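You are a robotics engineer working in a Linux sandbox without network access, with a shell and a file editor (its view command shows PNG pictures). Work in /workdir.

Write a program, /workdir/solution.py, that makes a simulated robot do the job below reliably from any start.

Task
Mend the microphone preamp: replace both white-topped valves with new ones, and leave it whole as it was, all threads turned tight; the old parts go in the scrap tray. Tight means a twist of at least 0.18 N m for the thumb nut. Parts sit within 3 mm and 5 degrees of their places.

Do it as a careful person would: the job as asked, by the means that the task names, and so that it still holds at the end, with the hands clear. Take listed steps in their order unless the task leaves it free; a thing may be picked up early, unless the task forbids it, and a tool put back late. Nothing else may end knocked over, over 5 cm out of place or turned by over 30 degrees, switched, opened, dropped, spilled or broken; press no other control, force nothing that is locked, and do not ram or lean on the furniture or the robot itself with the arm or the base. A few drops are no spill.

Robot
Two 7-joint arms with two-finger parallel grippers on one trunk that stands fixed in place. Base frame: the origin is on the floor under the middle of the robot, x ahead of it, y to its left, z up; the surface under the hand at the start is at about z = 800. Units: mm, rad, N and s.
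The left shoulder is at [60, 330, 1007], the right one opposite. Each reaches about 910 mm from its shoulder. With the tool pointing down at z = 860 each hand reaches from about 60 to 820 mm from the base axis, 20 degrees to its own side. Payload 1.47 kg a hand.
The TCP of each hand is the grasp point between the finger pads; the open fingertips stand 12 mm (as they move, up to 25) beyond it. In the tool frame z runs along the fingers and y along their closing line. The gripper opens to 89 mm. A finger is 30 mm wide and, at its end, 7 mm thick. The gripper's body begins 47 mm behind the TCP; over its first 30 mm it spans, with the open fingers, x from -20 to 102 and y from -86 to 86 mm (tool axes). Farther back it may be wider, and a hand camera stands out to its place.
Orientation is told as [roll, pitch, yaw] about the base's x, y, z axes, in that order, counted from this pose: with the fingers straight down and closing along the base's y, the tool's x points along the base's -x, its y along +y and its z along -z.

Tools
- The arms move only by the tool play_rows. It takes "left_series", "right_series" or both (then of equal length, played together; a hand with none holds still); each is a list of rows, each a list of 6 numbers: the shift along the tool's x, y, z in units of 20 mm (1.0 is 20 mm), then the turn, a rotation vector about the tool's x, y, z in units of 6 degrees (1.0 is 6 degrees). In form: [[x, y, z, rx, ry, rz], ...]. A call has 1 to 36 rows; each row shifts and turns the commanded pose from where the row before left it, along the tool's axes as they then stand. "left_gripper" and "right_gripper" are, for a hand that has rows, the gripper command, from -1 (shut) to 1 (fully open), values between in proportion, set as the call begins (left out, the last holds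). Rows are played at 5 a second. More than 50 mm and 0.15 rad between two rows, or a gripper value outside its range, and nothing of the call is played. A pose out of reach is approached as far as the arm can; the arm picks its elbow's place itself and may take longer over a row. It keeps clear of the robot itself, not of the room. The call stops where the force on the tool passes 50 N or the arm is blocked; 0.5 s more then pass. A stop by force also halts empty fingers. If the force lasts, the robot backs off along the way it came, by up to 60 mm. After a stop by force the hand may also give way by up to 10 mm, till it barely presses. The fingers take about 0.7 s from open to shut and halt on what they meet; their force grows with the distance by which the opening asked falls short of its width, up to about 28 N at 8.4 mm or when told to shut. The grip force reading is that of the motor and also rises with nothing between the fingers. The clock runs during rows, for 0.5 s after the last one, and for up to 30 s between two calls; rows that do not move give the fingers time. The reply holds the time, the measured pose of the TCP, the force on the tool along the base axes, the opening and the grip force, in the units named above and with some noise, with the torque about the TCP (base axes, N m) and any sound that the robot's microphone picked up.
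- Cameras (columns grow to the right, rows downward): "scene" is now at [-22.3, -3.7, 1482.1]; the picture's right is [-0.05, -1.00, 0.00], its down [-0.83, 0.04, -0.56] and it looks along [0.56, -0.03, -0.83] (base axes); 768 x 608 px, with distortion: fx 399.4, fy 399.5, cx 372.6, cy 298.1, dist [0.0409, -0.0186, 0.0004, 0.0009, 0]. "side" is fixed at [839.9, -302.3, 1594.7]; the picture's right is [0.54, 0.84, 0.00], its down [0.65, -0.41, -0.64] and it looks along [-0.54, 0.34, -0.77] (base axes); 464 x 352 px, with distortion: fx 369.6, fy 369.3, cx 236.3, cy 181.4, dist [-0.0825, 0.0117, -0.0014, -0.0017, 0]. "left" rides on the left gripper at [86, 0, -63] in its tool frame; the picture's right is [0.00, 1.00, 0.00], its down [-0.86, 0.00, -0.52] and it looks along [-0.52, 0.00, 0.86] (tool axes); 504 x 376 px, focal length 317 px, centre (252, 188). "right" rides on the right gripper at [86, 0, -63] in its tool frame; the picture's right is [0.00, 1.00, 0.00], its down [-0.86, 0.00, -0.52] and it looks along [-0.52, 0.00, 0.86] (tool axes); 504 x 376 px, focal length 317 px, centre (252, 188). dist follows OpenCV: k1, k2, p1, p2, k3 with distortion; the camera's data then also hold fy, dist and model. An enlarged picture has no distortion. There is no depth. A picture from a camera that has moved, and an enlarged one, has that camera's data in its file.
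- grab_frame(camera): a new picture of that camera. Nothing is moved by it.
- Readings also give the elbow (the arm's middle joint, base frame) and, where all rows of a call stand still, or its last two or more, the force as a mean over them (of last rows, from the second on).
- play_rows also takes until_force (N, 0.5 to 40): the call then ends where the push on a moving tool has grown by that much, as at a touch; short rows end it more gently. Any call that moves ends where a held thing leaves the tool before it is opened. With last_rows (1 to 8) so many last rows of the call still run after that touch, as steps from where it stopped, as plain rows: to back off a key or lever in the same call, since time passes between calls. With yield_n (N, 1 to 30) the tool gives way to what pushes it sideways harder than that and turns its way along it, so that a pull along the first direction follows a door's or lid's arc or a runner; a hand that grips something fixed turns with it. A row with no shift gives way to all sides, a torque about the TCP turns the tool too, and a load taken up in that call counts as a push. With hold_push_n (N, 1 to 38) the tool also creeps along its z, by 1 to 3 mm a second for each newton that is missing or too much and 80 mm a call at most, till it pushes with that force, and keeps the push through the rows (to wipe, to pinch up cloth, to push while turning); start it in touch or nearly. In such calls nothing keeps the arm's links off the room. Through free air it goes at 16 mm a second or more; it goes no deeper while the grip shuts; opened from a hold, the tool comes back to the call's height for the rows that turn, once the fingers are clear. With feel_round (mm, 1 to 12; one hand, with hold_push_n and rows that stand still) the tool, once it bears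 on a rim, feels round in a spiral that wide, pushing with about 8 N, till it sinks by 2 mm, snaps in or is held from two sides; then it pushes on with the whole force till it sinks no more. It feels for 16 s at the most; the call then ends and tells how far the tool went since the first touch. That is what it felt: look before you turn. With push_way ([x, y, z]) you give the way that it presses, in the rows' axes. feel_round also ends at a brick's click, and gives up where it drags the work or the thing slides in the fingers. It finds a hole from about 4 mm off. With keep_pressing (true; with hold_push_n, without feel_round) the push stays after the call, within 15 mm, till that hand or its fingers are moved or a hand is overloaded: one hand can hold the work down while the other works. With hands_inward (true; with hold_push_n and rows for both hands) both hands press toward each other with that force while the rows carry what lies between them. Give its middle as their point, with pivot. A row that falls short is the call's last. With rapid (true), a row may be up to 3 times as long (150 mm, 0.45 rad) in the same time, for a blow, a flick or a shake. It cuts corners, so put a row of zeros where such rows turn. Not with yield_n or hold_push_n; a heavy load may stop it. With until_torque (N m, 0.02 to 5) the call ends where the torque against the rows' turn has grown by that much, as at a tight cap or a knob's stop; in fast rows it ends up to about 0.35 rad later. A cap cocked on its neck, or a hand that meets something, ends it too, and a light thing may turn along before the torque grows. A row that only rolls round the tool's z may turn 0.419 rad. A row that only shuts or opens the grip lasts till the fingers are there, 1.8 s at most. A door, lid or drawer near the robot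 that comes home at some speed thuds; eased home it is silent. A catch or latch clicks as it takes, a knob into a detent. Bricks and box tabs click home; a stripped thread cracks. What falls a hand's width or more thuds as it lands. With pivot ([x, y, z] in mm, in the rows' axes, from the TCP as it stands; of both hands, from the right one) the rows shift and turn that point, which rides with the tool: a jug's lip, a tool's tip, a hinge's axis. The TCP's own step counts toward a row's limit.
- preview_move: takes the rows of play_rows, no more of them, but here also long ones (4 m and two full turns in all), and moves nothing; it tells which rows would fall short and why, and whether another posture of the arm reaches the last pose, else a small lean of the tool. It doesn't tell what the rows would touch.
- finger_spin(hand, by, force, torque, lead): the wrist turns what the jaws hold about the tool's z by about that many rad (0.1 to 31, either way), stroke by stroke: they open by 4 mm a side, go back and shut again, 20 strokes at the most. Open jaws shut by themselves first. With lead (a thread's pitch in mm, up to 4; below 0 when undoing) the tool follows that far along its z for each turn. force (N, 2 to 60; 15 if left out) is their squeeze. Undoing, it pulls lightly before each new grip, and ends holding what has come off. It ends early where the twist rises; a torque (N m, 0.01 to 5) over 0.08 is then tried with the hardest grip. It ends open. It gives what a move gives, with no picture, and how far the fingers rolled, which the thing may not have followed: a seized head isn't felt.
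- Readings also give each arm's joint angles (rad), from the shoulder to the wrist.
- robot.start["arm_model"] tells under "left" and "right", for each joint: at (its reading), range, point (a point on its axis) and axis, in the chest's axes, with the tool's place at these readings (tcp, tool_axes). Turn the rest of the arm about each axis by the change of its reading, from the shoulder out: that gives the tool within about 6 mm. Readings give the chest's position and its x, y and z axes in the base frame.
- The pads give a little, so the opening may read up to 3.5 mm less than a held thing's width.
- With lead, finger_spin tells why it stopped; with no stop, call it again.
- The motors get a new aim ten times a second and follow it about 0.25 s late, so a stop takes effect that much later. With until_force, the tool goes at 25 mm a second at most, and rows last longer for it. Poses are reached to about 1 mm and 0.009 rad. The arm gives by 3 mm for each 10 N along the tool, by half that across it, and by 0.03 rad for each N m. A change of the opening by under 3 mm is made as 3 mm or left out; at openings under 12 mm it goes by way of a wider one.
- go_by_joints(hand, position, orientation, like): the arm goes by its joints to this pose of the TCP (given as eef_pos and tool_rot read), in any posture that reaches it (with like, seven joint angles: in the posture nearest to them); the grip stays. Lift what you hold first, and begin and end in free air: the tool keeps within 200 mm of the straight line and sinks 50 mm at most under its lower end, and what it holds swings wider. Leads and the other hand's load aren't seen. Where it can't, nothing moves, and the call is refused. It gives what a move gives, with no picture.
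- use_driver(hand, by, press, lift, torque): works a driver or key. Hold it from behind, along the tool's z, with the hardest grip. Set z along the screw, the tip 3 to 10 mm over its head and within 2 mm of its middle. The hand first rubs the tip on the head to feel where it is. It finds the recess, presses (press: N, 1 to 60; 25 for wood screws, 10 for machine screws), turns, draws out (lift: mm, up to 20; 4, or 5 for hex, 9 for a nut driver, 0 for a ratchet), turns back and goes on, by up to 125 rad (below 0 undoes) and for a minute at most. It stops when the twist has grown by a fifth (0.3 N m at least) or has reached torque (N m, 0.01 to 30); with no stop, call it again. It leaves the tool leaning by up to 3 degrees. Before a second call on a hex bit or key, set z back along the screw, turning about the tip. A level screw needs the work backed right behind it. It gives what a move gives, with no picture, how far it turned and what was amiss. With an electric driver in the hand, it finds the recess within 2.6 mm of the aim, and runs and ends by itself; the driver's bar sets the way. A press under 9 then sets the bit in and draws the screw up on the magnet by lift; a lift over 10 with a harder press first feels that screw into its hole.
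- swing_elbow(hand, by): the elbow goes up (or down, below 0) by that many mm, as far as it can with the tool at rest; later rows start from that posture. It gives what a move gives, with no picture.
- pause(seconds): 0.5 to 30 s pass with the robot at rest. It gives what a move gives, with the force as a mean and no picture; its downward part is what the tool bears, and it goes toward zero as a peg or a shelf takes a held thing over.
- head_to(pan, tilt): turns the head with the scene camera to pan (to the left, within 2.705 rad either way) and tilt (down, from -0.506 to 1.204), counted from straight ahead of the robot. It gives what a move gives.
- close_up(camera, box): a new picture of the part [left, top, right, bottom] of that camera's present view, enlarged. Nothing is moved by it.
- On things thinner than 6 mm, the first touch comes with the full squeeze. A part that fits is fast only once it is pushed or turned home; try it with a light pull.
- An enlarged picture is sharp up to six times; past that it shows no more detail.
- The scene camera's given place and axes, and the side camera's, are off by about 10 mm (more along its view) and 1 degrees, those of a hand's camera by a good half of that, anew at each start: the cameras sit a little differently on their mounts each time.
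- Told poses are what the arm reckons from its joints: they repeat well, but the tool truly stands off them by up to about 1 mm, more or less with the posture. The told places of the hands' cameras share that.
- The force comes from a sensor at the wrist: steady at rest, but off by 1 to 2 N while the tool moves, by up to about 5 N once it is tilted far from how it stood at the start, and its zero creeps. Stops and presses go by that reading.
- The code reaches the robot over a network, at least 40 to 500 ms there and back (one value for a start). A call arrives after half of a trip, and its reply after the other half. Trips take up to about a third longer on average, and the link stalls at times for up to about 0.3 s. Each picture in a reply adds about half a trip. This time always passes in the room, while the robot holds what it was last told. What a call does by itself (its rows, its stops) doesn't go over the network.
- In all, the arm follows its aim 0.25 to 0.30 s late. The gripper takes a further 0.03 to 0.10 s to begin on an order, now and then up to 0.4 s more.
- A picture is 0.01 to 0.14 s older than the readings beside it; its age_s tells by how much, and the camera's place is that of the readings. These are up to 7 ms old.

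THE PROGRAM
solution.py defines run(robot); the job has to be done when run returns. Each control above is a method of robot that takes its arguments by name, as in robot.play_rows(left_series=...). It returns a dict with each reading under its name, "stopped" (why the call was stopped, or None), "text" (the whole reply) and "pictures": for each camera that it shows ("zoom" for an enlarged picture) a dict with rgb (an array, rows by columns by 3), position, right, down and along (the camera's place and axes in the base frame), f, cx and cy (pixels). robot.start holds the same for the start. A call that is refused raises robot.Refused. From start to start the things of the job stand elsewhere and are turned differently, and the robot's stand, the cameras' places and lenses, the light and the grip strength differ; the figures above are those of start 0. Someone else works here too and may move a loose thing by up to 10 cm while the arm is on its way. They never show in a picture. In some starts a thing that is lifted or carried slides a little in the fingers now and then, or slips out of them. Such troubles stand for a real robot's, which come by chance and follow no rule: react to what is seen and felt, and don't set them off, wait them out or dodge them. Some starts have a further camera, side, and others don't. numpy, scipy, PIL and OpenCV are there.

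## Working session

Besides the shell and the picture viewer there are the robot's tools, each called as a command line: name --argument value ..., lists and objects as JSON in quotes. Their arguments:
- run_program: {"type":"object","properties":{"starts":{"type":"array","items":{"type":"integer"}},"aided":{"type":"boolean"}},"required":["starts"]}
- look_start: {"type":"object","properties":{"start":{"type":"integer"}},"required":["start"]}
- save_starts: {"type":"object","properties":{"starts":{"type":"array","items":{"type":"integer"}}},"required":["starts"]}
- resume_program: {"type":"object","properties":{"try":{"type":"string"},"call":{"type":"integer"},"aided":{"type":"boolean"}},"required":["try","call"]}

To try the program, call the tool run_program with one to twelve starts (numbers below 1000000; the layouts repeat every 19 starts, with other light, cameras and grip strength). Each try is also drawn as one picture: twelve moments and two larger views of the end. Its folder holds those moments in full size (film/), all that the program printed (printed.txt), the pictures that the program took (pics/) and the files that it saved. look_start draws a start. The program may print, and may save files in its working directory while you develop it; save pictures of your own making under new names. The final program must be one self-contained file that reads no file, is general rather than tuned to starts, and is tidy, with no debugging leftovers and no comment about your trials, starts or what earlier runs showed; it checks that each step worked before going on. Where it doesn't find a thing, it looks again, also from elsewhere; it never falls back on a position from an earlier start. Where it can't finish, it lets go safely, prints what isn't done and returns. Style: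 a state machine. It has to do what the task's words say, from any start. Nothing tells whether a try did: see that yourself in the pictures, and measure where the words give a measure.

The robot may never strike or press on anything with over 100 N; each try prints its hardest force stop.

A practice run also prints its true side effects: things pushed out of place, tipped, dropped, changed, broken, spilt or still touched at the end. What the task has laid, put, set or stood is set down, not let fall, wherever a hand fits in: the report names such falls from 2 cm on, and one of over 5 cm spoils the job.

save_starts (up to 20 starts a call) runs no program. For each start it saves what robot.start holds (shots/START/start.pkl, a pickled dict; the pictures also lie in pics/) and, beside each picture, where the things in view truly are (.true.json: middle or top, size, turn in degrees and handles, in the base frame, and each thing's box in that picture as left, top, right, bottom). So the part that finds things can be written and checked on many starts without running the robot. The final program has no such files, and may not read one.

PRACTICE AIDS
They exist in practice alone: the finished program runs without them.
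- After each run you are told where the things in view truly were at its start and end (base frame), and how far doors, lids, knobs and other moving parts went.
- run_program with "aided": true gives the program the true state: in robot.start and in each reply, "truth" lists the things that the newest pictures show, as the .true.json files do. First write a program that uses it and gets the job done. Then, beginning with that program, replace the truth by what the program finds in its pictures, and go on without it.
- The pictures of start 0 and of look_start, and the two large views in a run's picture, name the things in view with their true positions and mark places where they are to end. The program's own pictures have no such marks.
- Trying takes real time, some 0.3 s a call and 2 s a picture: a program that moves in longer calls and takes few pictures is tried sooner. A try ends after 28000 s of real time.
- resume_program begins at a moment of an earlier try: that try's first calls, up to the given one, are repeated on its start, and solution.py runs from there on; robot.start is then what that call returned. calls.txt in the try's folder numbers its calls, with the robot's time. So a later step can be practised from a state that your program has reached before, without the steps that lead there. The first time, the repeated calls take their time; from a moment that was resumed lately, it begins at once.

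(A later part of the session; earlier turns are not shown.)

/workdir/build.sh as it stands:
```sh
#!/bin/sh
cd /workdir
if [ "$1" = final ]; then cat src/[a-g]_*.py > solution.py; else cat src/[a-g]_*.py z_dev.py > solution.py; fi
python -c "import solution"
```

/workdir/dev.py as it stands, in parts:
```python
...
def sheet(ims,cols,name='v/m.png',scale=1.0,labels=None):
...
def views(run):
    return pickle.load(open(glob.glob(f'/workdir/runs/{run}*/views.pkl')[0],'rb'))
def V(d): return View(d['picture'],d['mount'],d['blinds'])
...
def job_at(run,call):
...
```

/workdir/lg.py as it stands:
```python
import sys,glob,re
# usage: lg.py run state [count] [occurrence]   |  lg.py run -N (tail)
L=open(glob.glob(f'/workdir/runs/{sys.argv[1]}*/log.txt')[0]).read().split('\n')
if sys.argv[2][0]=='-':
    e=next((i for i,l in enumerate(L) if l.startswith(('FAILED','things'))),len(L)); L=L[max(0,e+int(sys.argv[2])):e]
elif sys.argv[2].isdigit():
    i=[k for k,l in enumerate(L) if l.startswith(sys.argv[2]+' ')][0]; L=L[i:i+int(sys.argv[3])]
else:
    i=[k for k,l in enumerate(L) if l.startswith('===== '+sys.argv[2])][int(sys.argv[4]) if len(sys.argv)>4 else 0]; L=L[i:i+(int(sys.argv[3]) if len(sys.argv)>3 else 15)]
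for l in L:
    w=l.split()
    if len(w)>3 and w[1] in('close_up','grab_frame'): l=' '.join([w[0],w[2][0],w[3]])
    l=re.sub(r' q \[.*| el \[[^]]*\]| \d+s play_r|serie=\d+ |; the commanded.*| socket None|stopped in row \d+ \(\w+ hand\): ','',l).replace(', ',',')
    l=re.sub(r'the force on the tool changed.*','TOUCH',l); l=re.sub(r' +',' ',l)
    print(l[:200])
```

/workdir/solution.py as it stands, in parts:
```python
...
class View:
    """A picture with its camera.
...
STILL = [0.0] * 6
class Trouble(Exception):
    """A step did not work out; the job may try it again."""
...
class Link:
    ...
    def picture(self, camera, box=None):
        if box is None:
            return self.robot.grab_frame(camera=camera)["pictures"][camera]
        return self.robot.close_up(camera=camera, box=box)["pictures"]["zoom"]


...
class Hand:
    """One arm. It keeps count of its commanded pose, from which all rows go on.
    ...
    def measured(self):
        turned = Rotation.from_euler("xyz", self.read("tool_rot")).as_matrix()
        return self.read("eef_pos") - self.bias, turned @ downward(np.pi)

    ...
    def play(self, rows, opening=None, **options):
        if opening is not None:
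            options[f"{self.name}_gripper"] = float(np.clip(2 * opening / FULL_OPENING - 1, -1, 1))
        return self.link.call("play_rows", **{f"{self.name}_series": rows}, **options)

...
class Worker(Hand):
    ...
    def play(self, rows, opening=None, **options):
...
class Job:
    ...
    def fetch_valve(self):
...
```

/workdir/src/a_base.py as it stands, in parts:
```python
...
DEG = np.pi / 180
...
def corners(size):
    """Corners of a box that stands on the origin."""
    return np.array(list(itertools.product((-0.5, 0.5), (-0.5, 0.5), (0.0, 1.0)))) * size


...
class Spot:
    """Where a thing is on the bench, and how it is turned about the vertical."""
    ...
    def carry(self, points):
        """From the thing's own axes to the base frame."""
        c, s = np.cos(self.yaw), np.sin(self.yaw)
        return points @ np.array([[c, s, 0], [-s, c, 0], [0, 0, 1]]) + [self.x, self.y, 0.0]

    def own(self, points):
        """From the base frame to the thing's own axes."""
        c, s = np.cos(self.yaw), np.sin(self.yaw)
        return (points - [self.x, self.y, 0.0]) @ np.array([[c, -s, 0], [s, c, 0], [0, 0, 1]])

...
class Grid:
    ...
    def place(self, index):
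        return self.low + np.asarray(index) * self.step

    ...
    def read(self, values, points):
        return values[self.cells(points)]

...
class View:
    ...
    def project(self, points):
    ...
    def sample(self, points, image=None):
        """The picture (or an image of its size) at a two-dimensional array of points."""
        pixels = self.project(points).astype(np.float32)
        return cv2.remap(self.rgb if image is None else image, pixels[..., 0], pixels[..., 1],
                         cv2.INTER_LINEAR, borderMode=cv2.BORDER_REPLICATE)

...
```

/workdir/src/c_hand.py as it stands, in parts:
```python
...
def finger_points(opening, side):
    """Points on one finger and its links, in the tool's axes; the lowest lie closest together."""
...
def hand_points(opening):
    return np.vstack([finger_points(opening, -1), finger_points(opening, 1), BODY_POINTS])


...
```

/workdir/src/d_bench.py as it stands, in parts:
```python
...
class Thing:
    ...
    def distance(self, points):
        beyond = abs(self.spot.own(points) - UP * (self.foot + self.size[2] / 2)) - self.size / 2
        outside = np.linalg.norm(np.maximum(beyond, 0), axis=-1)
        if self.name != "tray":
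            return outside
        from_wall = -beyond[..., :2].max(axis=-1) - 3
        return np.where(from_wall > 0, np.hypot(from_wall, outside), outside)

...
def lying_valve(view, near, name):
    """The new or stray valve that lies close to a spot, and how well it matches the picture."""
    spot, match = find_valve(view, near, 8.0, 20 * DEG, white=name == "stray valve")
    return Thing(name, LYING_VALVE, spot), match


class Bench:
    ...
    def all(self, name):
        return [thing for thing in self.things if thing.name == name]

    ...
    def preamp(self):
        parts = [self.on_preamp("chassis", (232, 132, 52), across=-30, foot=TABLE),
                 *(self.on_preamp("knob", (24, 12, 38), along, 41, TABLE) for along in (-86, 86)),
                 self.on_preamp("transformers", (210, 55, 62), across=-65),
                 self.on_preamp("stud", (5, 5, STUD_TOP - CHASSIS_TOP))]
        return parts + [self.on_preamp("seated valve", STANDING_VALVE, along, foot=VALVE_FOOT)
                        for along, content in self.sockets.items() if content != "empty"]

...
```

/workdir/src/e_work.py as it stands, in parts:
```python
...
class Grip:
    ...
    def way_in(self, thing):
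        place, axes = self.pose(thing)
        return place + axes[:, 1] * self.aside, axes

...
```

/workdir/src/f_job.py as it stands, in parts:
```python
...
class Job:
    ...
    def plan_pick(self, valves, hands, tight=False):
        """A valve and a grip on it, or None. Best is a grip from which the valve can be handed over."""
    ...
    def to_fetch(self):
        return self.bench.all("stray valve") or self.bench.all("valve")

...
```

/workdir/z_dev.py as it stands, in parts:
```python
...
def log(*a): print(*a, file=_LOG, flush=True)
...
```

resume_program --try "024_start69" --call 333 --aided true

```text
start 69: the program ran to its end; ended at 1010 s after 4 calls; force stops 0; side effects: none; picture: runs/025_start69/film.png
truly, at the start (base frame, mm): microphone preamp middle [415.0, -19.0, 869.0], turned 180.0 degrees; valve guard middle [415.0, 6.0, 889.0], turned 180.0 degrees; silver-topped valve middle [592.0, 26.0, 811.0], turned -91.0 degrees; silver-topped valve middle [590.0, 93.0, 811.0], turned 32.0 degrees; silver-topped valve middle [346.0, 6.0, 884.0], turned 180.0 degrees; thumb nut middle [415.0, 6.0, 934.0], turned 180.0 degrees; white-topped valve middle [388.0, 6.0, 884.0], turned 180.0 degrees; scrap tray top [355.0, 120.0, 803.0], turned 180.0 degrees; soldering iron middle [352.0, -252.0, 841.0], turned -90.0 degrees; circuit board middle [510.0, -170.0, 850.0], turned 180.0 degrees; soldering iron rest middle [350.0, -250.0, 825.0], turned -90.0 degrees; soldering iron cord middle [297.0, -220.0, 809.0]; circuit board holder middle [510.0, -170.0, 823.0], turned 180.0 degrees; scrap tray middle [355.0, 120.0, 815.0], turned 180.0 degrees; solder wire reel middle [540.0, -268.0, 831.0], turned -90.0 degrees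; tip temperature knob middle [352.0, -401.0, 846.0], turned to 0.0 degrees (shut 0.0, open 270.0)
truly, at the end (base frame, mm): microphone preamp middle [415.0, -18.0, 869.0], turned -180.0 degrees; valve guard middle [743.0, 99.0, 825.0], turned 16.0 degrees; silver-topped valve middle [388.0, 6.0, 884.0], turned 179.0 degrees; silver-topped valve middle [442.0, 6.0, 884.0], turned -180.0 degrees; silver-topped valve middle [484.0, 6.0, 884.0], turned 14.0 degrees; silver-topped valve middle [346.0, 6.0, 884.0], turned -180.0 degrees; thumb nut middle [663.0, 131.0, 807.0], turned -117.0 degrees; white-topped valve middle [374.0, 112.0, 814.0], turned -34.0 degrees; white-topped valve middle [332.0, 126.0, 814.0], turned -20.0 degrees; scrap tray top [355.0, 120.0, 803.0], turned -180.0 degrees; valve holder middle [500.0, 120.0, 808.0], turned 180.0 degrees; scrap tray middle [355.0, 120.0, 815.0], turned -180.0 degrees; circuit board middle [510.0, -170.0, 850.0], turned 180.0 degrees; circuit board holder middle [510.0, -170.0, 823.0], turned 180.0 degrees; soldering iron middle [352.0, -252.0, 841.0], turned -90.0 degrees; soldering iron rest middle [350.0, -250.0, 825.0], turned -90.0 degrees
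truly, parts that move: tip temperature knob turns from 0 (shut) to 270 (open) degrees: 0 at the start, 0 to 0 on the way, 0 at the end; lead tester test button slides from 0 (shut) to 3 (open) mm: -0 at the start, -0 to -0 on the way, -0 at the end; soldering station power switch turns from 0 (shut) to 48 (open) degrees: -0 at the start, -0 to -0 on the way, -0 at the end
None [([745.0, 66.0, 846.0], 14.0, 142)]
None [([742.0, 99.0, 826.0], 16.0, 90)]
None [([743.0, 99.0, 825.0], 16.0, 90)]
None [([743.0, 99.0, 825.0], 16.0, 90)]
time: 0.0
left_eef_pos: [359.6, 155.3, 1219.8]
left_tool_rot: [0.0, 0.0, 0.0]
left_force: [0.1, -0.1, 0.1]
left_wrist_torque: [0.02, 0.02, 0.0]
left_gripper_width: 88.8
left_grasp_force: 0.1
left_joint angles: [0.902, -0.325, -0.269, 1.613, -0.089, 1.841, -2.519]
left_elbow: [43.1, 375.1, 1300.9]
right_eef_pos: [354.4, -166.0, 1186.3]
right_tool_rot: [0.0, 0.0, 0.0]
right_force: [0.2, -0.1, 0.0]
right_wrist_torque: [0.01, 0.02, 0.0]
right_gripper_width: 88.8
right_grasp_force: 0.0
right_joint angles: [1.157, -0.449, -0.44, 1.782, -0.19, 1.768, -2.423]
right_elbow: [46.2, -416.0, 1292.0]
chest position: [0.1, 0.0, 1007.1]
chest axes: [[1.0, -0.0002, 0.0], [0.0002, 1.0, 0.0], [0.0, 0.0, 1.0]]
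head pan, tilt: [-0.026, 0.962] time: 1008.5
left_eef_pos: [289.6, 401.7, 1099.9]
left_tool_rot: [0.002, 0.0, -2.847]
left_force: [0.1, -0.7, -0.7]
left_wrist_torque: [0.09, 0.02, -0.01]
left_gripper_width: 88.3
left_grasp_force: 0.1
left_joint angles: [-0.391, -0.799, 0.051, 2.309, 0.037, 1.63, -0.059]
left_elbow: [-99.1, 261.9, 1248.8]
right_eef_pos: [442.2, 2.5, 1033.7]
right_tool_rot: [0.0, 0.225, 3.138]
right_force: [-1.1, 0.0, -0.3]
right_wrist_torque: [0.0, -0.19, 0.0]
right_gripper_width: 0.0
right_grasp_force: 22.4
right_joint angles: [-0.922, -0.682, 1.354, 1.906, 0.606, 1.227, 0.29]
right_elbow: [-6.0, -158.9, 1240.9]
right joints allow a turn about the tool's z of: [3.142, -3.84]
chest position: [0.2, -0.1, 1006.9]
chest axes: [[1.0, 0.0, -0.0001], [0.0, 1.0, 0.0], [0.0001, 0.0, 1.0]]
head pan, tilt: [-0.047, 0.969]
stopped in row 3 (right hand): the held thing left the tool; the commanded pose is now the measured one
```

```bash
cd /workdir; cat > t.py <<'E'
from dev import *
vs=views('024_start69')
ims=[]
c=Spot(743,99,16*DEG)
class G:
    def __init__(s,z): pass
for k in (47,48,49):
    v=V(vs[k]); a,b=np.meshgrid(np.arange(-110,110,0.5),np.arange(-60,60,0.5))
    ims.append(np.clip(v.sample(c.carry(np.stack([a,b,a*0+851],-1)))*2,0,255))
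    print(k,c.own(v.origin))
# upright, seen from the side in calibration
for k in (1,5,8,12):
    d=vs[k]; ims.append(cv2.resize(np.clip(np.float32(d['picture']['rgb'])*1.6,0,255),(322,240)))
st=pickle.load(open('shots/19/start.pkl','rb'))
for k in (15,16):
    d=vs[k]; ims.append(cv2.resize(np.clip(np.float32(d['picture']['rgb'])*1.6,0,255),(322,240)))
sheet(ims,3)
E
python t.py
```

```text
47 [ -69.95  -34.47 1147.16]
48 [  55.68  -70.19 1147.46]
49 [  43.2     5.84 1060.64]
```

View /workdir/v/m.png

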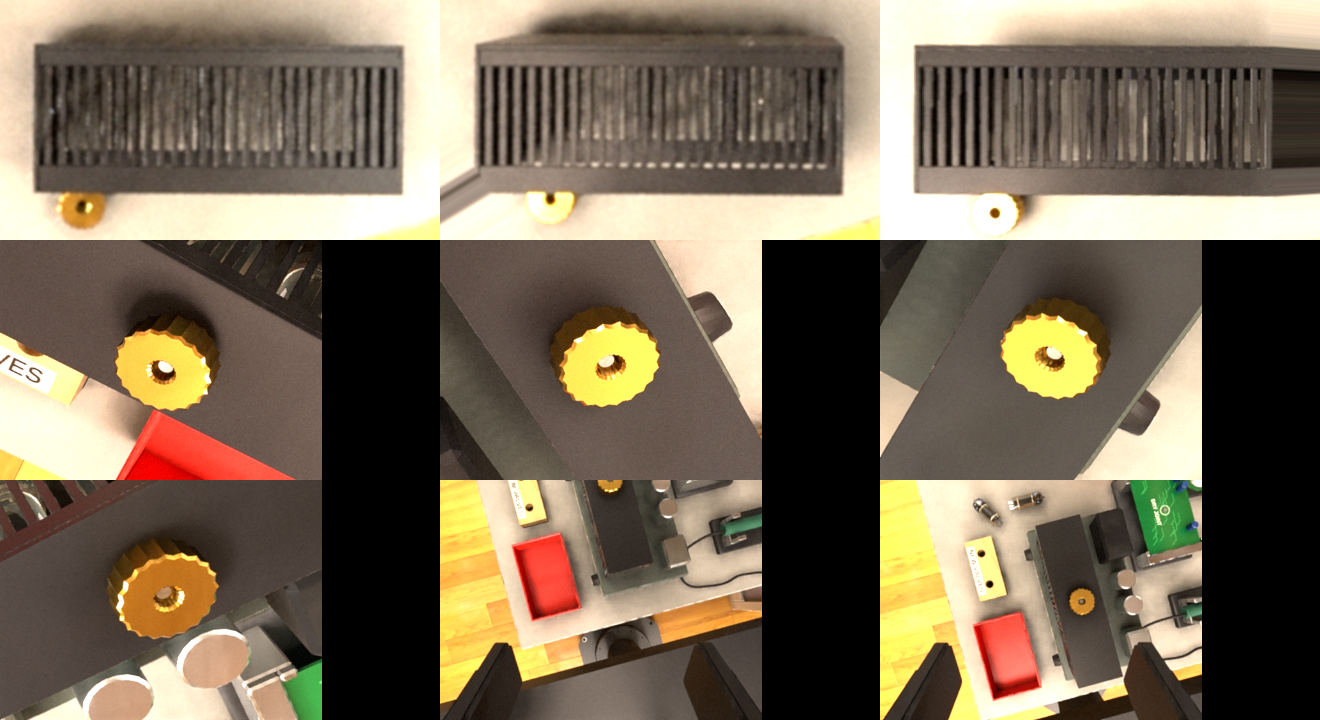

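```bash
cd /workdir; cat > picks.py <<'E'
from dev import *
import sys,re
run=sys.argv[1]; vs=views(run); L=open(glob.glob(f'runs/{run}*/log.txt')[0]).read().split('\n')
calls=[int(l.split()[3]) for l in L if l.startswith('===== fetch_valve')]
ims=[];lab=[]
for call in calls:
    ks=[k for k,d in enumerate(vs) if d['state']=='fetch_valve' and call<d['call']<call+14]
    if not ks: continue
    d=vs[ks[0]]; j=job_at(run,call); v=V(d)
    val=min(j.to_fetch(),key=lambda t:np.linalg.norm(t.spot.xy-d['target'][:2]))
    seen,m=lying_valve(v,val.spot,val.name); was=val.spot; val.spot=seen.spot
    T=min([t for t in d['truth'] if 'topped' in t['name']],key=lambda t:np.linalg.norm(t['centre'][:2]-d['target'][:2]))
    hand=getattr(j,d['hand']); p=j.plan_pick([val],[hand],j.room_made)
    s=''
    im=np.array(d['picture']['rgb']).copy()
    if p:
        g=p[1]; pl,ax=g.way_in(val); s=f"hold {g.place[0]+30+g.axes[0,2]*(g.place[2]-11)/-g.axes[2,2]:.0f} z{np.rint(np.degrees(np.arcsin(g.axes[:2,2])))} o{g.opening} aside{g.aside} aim{pl}"
        for sd in(-1,1):
            P=finger_points(g.opening,sd)[:22]@ax.T+pl; cv2.polylines(im,[cv2.convexHull(np.int32(v.project(P)))],True,(255,0,0),1)
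    P=v.project(seen.spot.carry(np.array([[-30,-11,811],[30,-11,811],[30,11,811],[-30,11,811.]]))); cv2.polylines(im,[np.int32(P)],True,(0,255,0),1)
    print(call,d['hand'][0],was.xy,round(was.yaw/DEG),'seen',seen.spot.xy,round(seen.spot.yaw/DEG),round(m,2),'true',T['centre'],T['yaw'],s)
    ims.append(im); lab.append(call)
sheet(ims,4,scale=0.7,labels=lab)
E
python picks.py 024_start78; for c in 184 244 284 326 370; do python lg.py 024_start78 $c 5 | cut -c1-110 | grep -v "====\|TROU"; echo; done
```

```text
176 l [330.75  44.97] -171 seen [330.8   44.91] -172 0.82 true [332.0, 44.0, 811.0] -172.0 hold 30 z[0. 0.] o34 aside0 aim[330.8   44.91 827.68]
216 l [368.38   0.73] 171 seen [368.39   0.97] 170 0.83 true [370.0, 0.0, 811.0] 80.0 hold 30 z[10.  0.] o29 aside0 aim[371.71   0.41 830.09]
235 l [592.    64.44] -150 seen [593.47  63.09] -150 0.78 true [595.0, 62.0, 810.0] 120.0 hold 8 z[-10.   8.] o29 aside0 aim[607.56  74.88 832.81]
277 l [593.47  63.15] -150 seen [593.15  63.27] -150 0.77 true [595.0, 62.0, 810.0] 120.0 hold 8 z[-10.   8.] o29 aside0 aim[607.27  75.02 832.81]
315 r [593.22  62.96] -150 seen [592.38  62.91] -150 0.78 true [595.0, 62.0, 810.0] 120.0 hold 8 z[-10.   8.] o29 aside0 aim[606.48  74.7  832.81]
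362 l [593.32  62.97] -150 seen [593.15  62.98] -150 0.76 true [595.0, 62.0, 810.0] 120.0 hold 5 z[10.  8.] o32 aside-3.5 aim[618.29  77.08 832.96]
403 r [391.38  48.52] 135 seen [390.5   47.62] 135 0.86 true [393.0, 47.0, 811.0] 135.0 hold 22 z[0. 0.] o32 aside-3.5 aim[393.66  39.48 827.82]
426 l [368.    16.44] -180 seen [368.3  16.8] -180 0.84 true [370.0, 16.0, 810.0] 90.0 hold 11 z[0. 0.] o34 aside0 aim[387.3   16.92 827.68]
486 l [593.2   63.28] -150 seen [593.38  63.24] -150 0.77 true [595.0, 62.0, 810.0] 120.0 hold 38 z[20.  8.] o29 aside0 aim[592.19  66.31 834.16]
510 l [368.    24.44] -180 seen [367.39  29.77] 180 0.84 true [369.0, 29.0, 810.0] 89.0 hold 11 z[0. 0.] o34 aside0 aim[386.39  29.63 827.68]
184 l [331.5,44.9,857.5] w 34.5 F [0.2,0.8,0.3] 
185 l [330.4,44.9,857.4] w 34.5 F [0.2,0.6,0.3] 
186 l force=4.0 [330.7,44.8,827.3] w 34.5 F [-0.1,0.6,0.2] 
187 l gripp=-1.0 [330.7,44.7,827.4] w 0.0 F [-0.1,0.5,0.1] 
188 l gripp=-0.24 [330.8,44.7,827.4] w 34.0 F [-0.1,0.8,0.2] 

244 l gripp=-0.35 [601.3,75.8,857.3] w 28.8 F [-0.3,1.2,1.3] 
245 l [601.4,75.9,857.6] w 28.8 F [-0.4,1.2,1.1] 
246 l [601.4,75.1,857.6] w 28.8 F [0.1,1.0,1.4] 
247 l force=4.0 [607.3,74.4,836.6] w 28.8 F [-0.7,1.1,1.8] TOUCH
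248 l force=4.0 [606.8,74.4,836.6] w 28.8 F [-0.6,1.6,1.8] TOUCH

284 l [602.0,75.2,858.9] w 28.8 F [-0.1,0.8,1.3] 
285 l [602.0,75.6,857.4] w 28.8 F [0.2,0.9,1.2] 
286 l force=4.0 [606.8,74.5,836.5] w 28.8 F [-0.2,0.6,1.4] TOUCH
287 l force=4.0 [606.5,75.1,836.5] w 28.8 F [-0.3,1.0,1.6] TOUCH
288 l [601.6,76.1,857.2] w 28.8 F [-0.1,0.8,1.1] 

326 r gripp=-0.35 [600.8,74.5,858.0] w 28.8 F [0.2,-0.4,0.8] 
327 r [600.8,74.4,858.2] w 28.8 F [0.2,-0.4,0.8] 
328 r [601.6,74.7,858.1] w 28.8 F [0.1,-0.1,0.5] 
329 r force=4.0 [606.4,74.2,836.4] w 28.8 F [0.0,-0.5,0.7] TOUCH
330 r force=4.0 [606.4,74.1,836.4] w 28.8 F [-0.5,-0.6,0.9] TOUCH

370 l [620.8,82.2,857.7] w 32.4 F [0.2,1.2,-0.3] 
371 l [619.8,81.8,858.0] w 32.4 F [0.3,0.7,0.4] 
372 l force=4.0 [618.4,77.3,835.9] w 32.4 F [0.4,0.9,0.2] TOUCH
373 l force=4.0 [618.4,77.6,835.9] w 32.4 F [0.1,1.0,0.3] TOUCH
374 l [620.2,82.5,857.6] w 32.4 F [0.6,0.8,0.2] 
```

View /workdir/v/m.png

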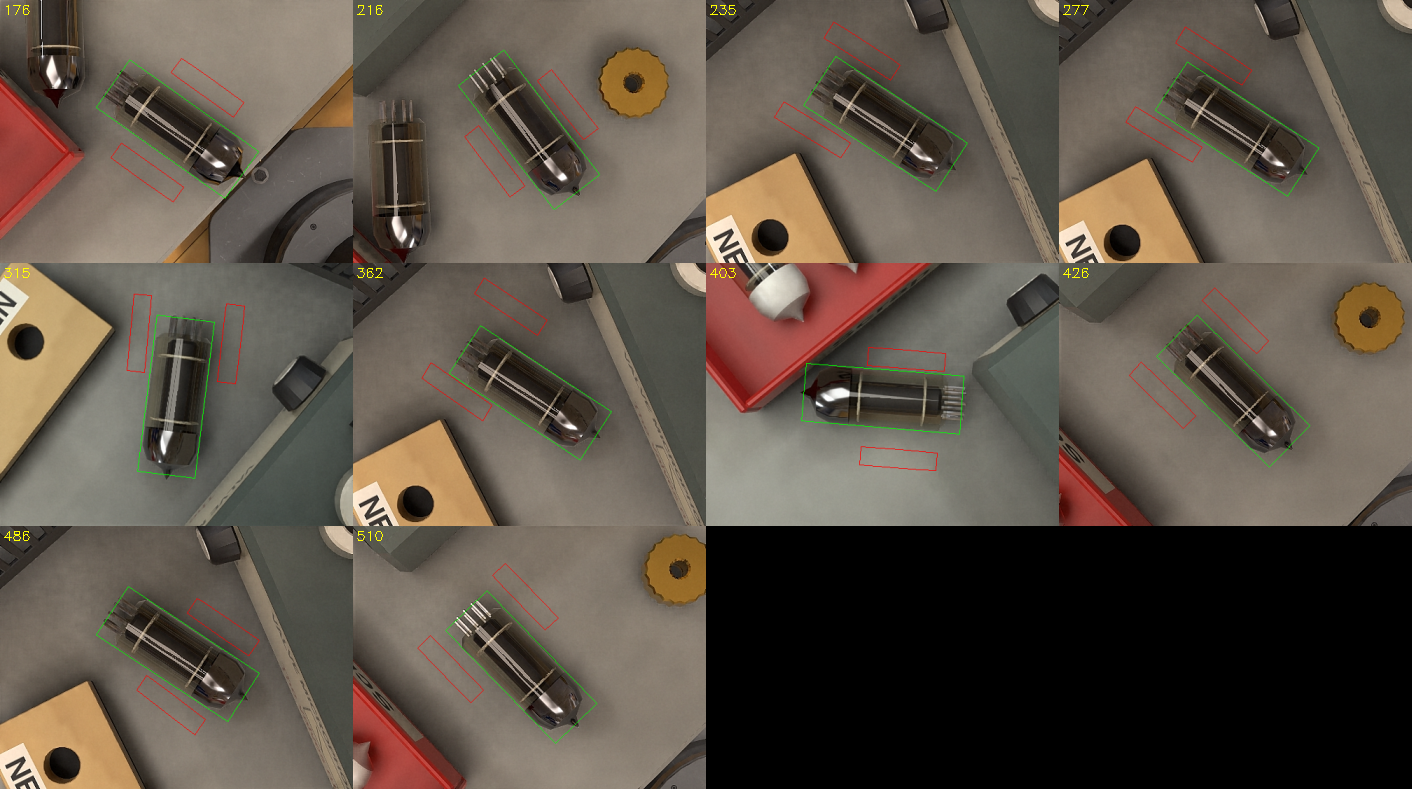

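```bash
cd /workdir; cat > t.py <<'E'
from dev import *
run='024_start78'; vs=views(run); ims=[]
j=job_at(run,235); b=j.bench
d=[d for d in vs if d['state']=='fetch_valve' and d['call']>235][0]; v=V(d)
val=min(j.to_fetch(),key=lambda t:np.linalg.norm(t.spot.xy-d['target'][:2])); val.spot=lying_valve(v,val.spot,val.name)[0].spot
g=j.plan_pick([val],[j.left])[1]; pl,ax=g.way_in(val); H=hand_points(g.opening); P=H@ax.T+pl-ax[:,2]*3.8
for t in b.preamp()+b.things:
    D=t.distance(P)
    if D.min()<30: print(t.name,round(D.min(),1),H[D.argmin()],P[D.argmin()])
for d in [d for d in vs if d['state'] in('fetch_valve','inspect') and 235<d['call']<345]:
    v=V(d); im=np.clip(np.float32(d['picture']['rgb'])*1.5,0,255).astype(np.uint8).copy()
    for t in b.preamp()[:3]+b.all('holder')+b.all('guard'):
        C=v.project(t.corners())
        for a,c in itertools.combinations(range(8),2):
            if bin(a^c).count('1')==1: cv2.line(im,tuple(np.int32(C[a])),tuple(np.int32(C[c])),(0,255,0),1)
    ims.append(im)
sheet([ims[0],ims[4],ims[1]],3)
E
python t.py
```

```text
chassis 12.9 [106.  18. -50.] [497.96  37.01 864.54]
knob 4.2 [ 15.   -27.5   10.67] [610.24  43.39 827.35]
stud 15.8 [ 94. -18. -50.] [526.01  12.45 871.62]
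seated valve 22.4 [106.  -6. -95.] [500.09  17.87 911.77]
seated valve 13.2 [ 36. -53. -80.] [585.53  13.49 915.72]
guard 25.3 [-15.   -21.5   25.67] [635.67  63.6  817.05]
holder 5.7 [-6.   22.7  15.67] [603.84  97.03 819.1 ]
valve 2.1 [  6.   -14.5   15.67] [612.38  59.01 822.22]
```

View /workdir/v/m.png

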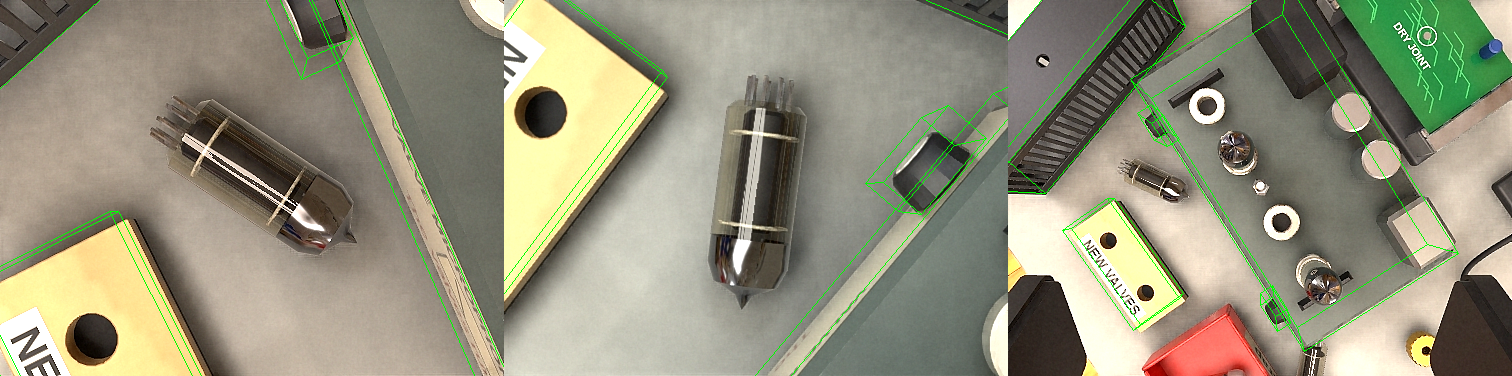

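```bash
cd /workdir; ./build.sh; echo "024_start78 235" > resume.txt; cat >> solution.py <<'E'
def EXPERIMENT(job):
    r = job.link.robot
    feel = Hand.feel
    def probe(self, goal, force=2.5, slowly=0.0):
        rep = self.link.call('pause', seconds=1.0); F0, T0 = self.read('force'), self.read('wrist_torque')
        out = feel(self, goal, force, slowly)
        print('touch', out, self.place, goal)
        for k in range(3):
            self.play([[0, 0, 0.07, 0, 0, 0], STILL, STILL]); self.link.call('pause', seconds=1.0)
            F, T = self.read('force') - F0, (self.read('wrist_torque') - T0) * 1000
            rr = np.cross(F, T) / (F @ F)
            print(self.measured()[0], 'F', F, 'T', T, 'r', rr, 'tool r', rr @ self.axes, 'tool F', F @ self.axes)
        for cam in ('scene', 'side'):
            if cam in r._r.start['pictures'] or True:
                try:
                    v = View(self.link.picture(cam)); c = v.project(self.place + [-10, -10, 20]); h = 60 if cam == 'scene' else 45
                    p = self.link.picture(cam, [int(c[0] - h * 1.3), int(c[1] - h), int(c[0] + h * 1.3), int(c[1] + h)])
                    cv2.imwrite(f'x_{cam}.png', p['rgb'][:, :, ::-1])
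                except Exception as e: print(cam, e)
        cv2.imwrite('x_hand.png', self.link.picture(self.name)['rgb'][:, :, ::-1])
        raise Trouble('end')
    Hand.feel = probe
    try: job.fetch_valve()
    except Trouble: pass
E
python picks.py 024_start64 >/dev/null; python lg.py 024_start64 307 12 | cut -c1-120;  grep "close_up\|grab_frame" runs/024_start64/log.txt | grep -o "^[0-9]* \|valvegua\S*" | tr '\n' ' ' | cut -c400-
```

```text
307 l #32
===== fetch_guard call 307 ssss
308 l gripp=1.0 [419.4,90.3,1063.3] w 88.4 F [0.5,-0.7,1.6] 
309 l gripp=1.0 [321.9,323.0,1091.4] w 88.4 F [0.3,-0.5,0.9] 
310 l gripp=1.0 [289.6,399.9,1100.4] w 88.4 F [0.2,-0.4,0.7] 
311 846s go_by_ l [289.7,399.8,1100.4] w 88.4 F [0.3,-0.4,0.7] 
312 r gripp=0.57 [398.5,-268.9,1060.7] w 70.0 F [-0.1,-0.1,0.1] 
313 r gripp=0.57 [636.9,-174.8,1003.4] w 70.0 F [-0.1,-0.4,0.0] 
314 r gripp=0.57 [756.6,-126.4,974.7] w 70.0 F [-0.2,-0.1,-0.1] 
315 r #33
316 r #34
TROUBLE the guard is not where it was
180.0t0 45  valvegua[515,-94,889]y180.0t0 47  valvegua[515,-94,889]y180.0t0 51  valvegua[515,-94,889]y180.0t0 52  valvegua[515,-94,889]y180.0t0 55  valvegua[515,-94,889]y180.0t0 58  valvegua[515,-94,889]y180.0t0 61  valvegua[515,-94,889]y180.0t0 64  valvegua[515,-94,889]y180.0t0 67  valvegua[515,-94,889]y180.0t0 70  valvegua[515,-94,889]y180.0t0 73  valvegua[515,-94,889]y180.0t0 76  valvegua[515,-94,889]y180.0t0 125  valvegua[800,-113,837]y-165.0t0 137  valvegua[800,-113,837]y-165.0t0 149  valvegua[800,-113,837]y-165.0t0 160  valvegua[800,-113,837]y-165.0t0 172  valvegua[800,-113,837]y-165.0t0 180  valvegua[800,-113,837]y-165.0t0 218  valvegua[829,-66,837]y-164.0t0 251  valvegua[829,-66,837]y-164.0t0 285  valvegua[829,-66,837]y-164.0t0 307  valvegua[829,-66,837]y-164.0t0 315  valvegua[829,-66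,837]y-164.0t0 316  valvegua[829,-66,837]y-164.0t0 327  valvegua[829,-66,837]y-164.0t0 330  valvegua[829,-66,837]y-164.0t0 333  valvegua[829,-66,837]y-164.0t0 336  valvegua[829,-66,837]y-164.0t0 339  valvegua[829,-66,837]y-164.0t0 342  valvegua[829,-66,837]y-164.0t0 351  valvegua[829,-66,837]y-164.0t0 352  valvegua[829,-66,837]y-164.0t0 382  valvegua[516,-94,889]y-180.0t0 385  valvegua[516,-94,889]y-180.0t0 
```

resume_program --try "024_start78" --call 235 --aided true

```text
start 78: the program ran to its end; ended at 652 s after 25 calls; force stops 0; side effects: preamp holder is still touched; picture: runs/026_start78/film.png
truly, at the start (base frame, mm): microphone preamp middle [536.0, -29.0, 869.0], turned 177.0 degrees; valve guard middle [538.0, -4.0, 889.0], turned 177.0 degrees; silver-topped valve middle [393.0, 47.0, 811.0], turned 135.0 degrees; silver-topped valve middle [332.0, 44.0, 811.0], turned -172.0 degrees; thumb nut middle [538.0, -4.0, 934.0], turned 177.0 degrees; scrap tray top [415.0, 114.0, 803.0], turned -2.0 degrees; scrap tray middle [415.0, 114.0, 815.0], turned -2.0 degrees; soldering iron middle [402.0, -252.0, 841.0], turned -90.0 degrees; valve holder middle [550.0, 120.0, 808.0], turned 180.0 degrees; circuit board middle [560.0, -170.0, 850.0], turned 180.0 degrees; soldering iron cord middle [347.0, -220.0, 809.0]; soldering iron rest middle [400.0, -250.0, 825.0], turned -90.0 degrees; circuit board holder middle [560.0, -170.0, 823.0], turned 180.0 degrees
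truly, at the end (base frame, mm): microphone preamp middle [536.0, -29.0, 869.0], turned 177.0 degrees; valve guard middle [688.0, 64.0, 837.0], turned 105.0 degrees; silver-topped valve middle [393.0, 47.0, 811.0], turned 135.0 degrees; silver-topped valve middle [565.0, -6.0, 884.0], turned 177.0 degrees; silver-topped valve middle [595.0, 62.0, 810.0], turned 120.0 degrees; silver-topped valve middle [469.0, -1.0, 884.0], turned 177.0 degrees; thumb nut middle [353.0, -40.0, 807.0], turned -90.0 degrees; white-topped valve middle [427.0, 119.0, 814.0], turned -22.0 degrees; white-topped valve middle [390.0, 121.0, 814.0], turned 178.0 degrees; scrap tray top [415.0, 114.0, 803.0], turned -2.0 degrees; valve holder middle [551.0, 120.0, 808.0], turned -180.0 degrees; scrap tray middle [415.0, 114.0, 815.0], turned -2.0 degrees; circuit board holder middle [560.0, -170.0, 823.0], turned 180.0 degrees; circuit board middle [560.0, -170.0, 850.0], turned 180.0 degrees; lead tester test button middle [760.0, -140.0, 856.0], slid to -0.0 (shut 0.0, open 3.0); lead tester middle [760.0, -145.0, 826.0], turned 180.0 degrees
truly, parts that move: lead tester test button slides from 0 (shut) to 3 (open) mm: -0 at the start, -0 to -0 on the way, -0 at the end; tip temperature knob turns from 0 (shut) to 270 (open) degrees: 0 at the start, 0 to 0 on the way, 0 at the end; soldering station power switch turns from 0 (shut) to 48 (open) degrees: -0 at the start, -0 to -0 on the way, -0 at the end
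touch True [606.2  74.5 836.5] [607.4  75.  832.8]
[606.3  74.4 836.5] F [0.3 0.2 2.5] T [ 30.  60. -10.] r [-23.8  12.2   1.9] tool r [13.4 22.  -7.5] tool F [-0.8 -0.3 -2.4]
[607.1  74.3 836.5] F [-2.5  0.6  6.1] T [160. 190.  50.] r [-25.8  25.1 -13. ] tool r [11.  36.1  6.3] tool F [ 0.7  0.9 -6.5]
[607.4  74.3 836.6] F [-1.9  0.7  7.3] T [200. 190.  40.] r [-23.7  26.8  -8.7] tool r [ 7.6 35.9  2.5] tool F [-0.1  0.5 -7.6]
```

```bash
cd /workdir; python - <<'E'
from dev import *
ims=[np.clip(cv2.imread(f)[:,:,::-1].astype(float)**0.7*6,0,255) for f in sorted(glob.glob('runs/026_start78/x_*.png'))]
print([i.shape for i in ims]); sheet([cv2.resize(i,(600,460)) for i in ims],3)
E
```

```text
[(376, 504, 3), (608, 768, 3), (354, 464, 3)]
```

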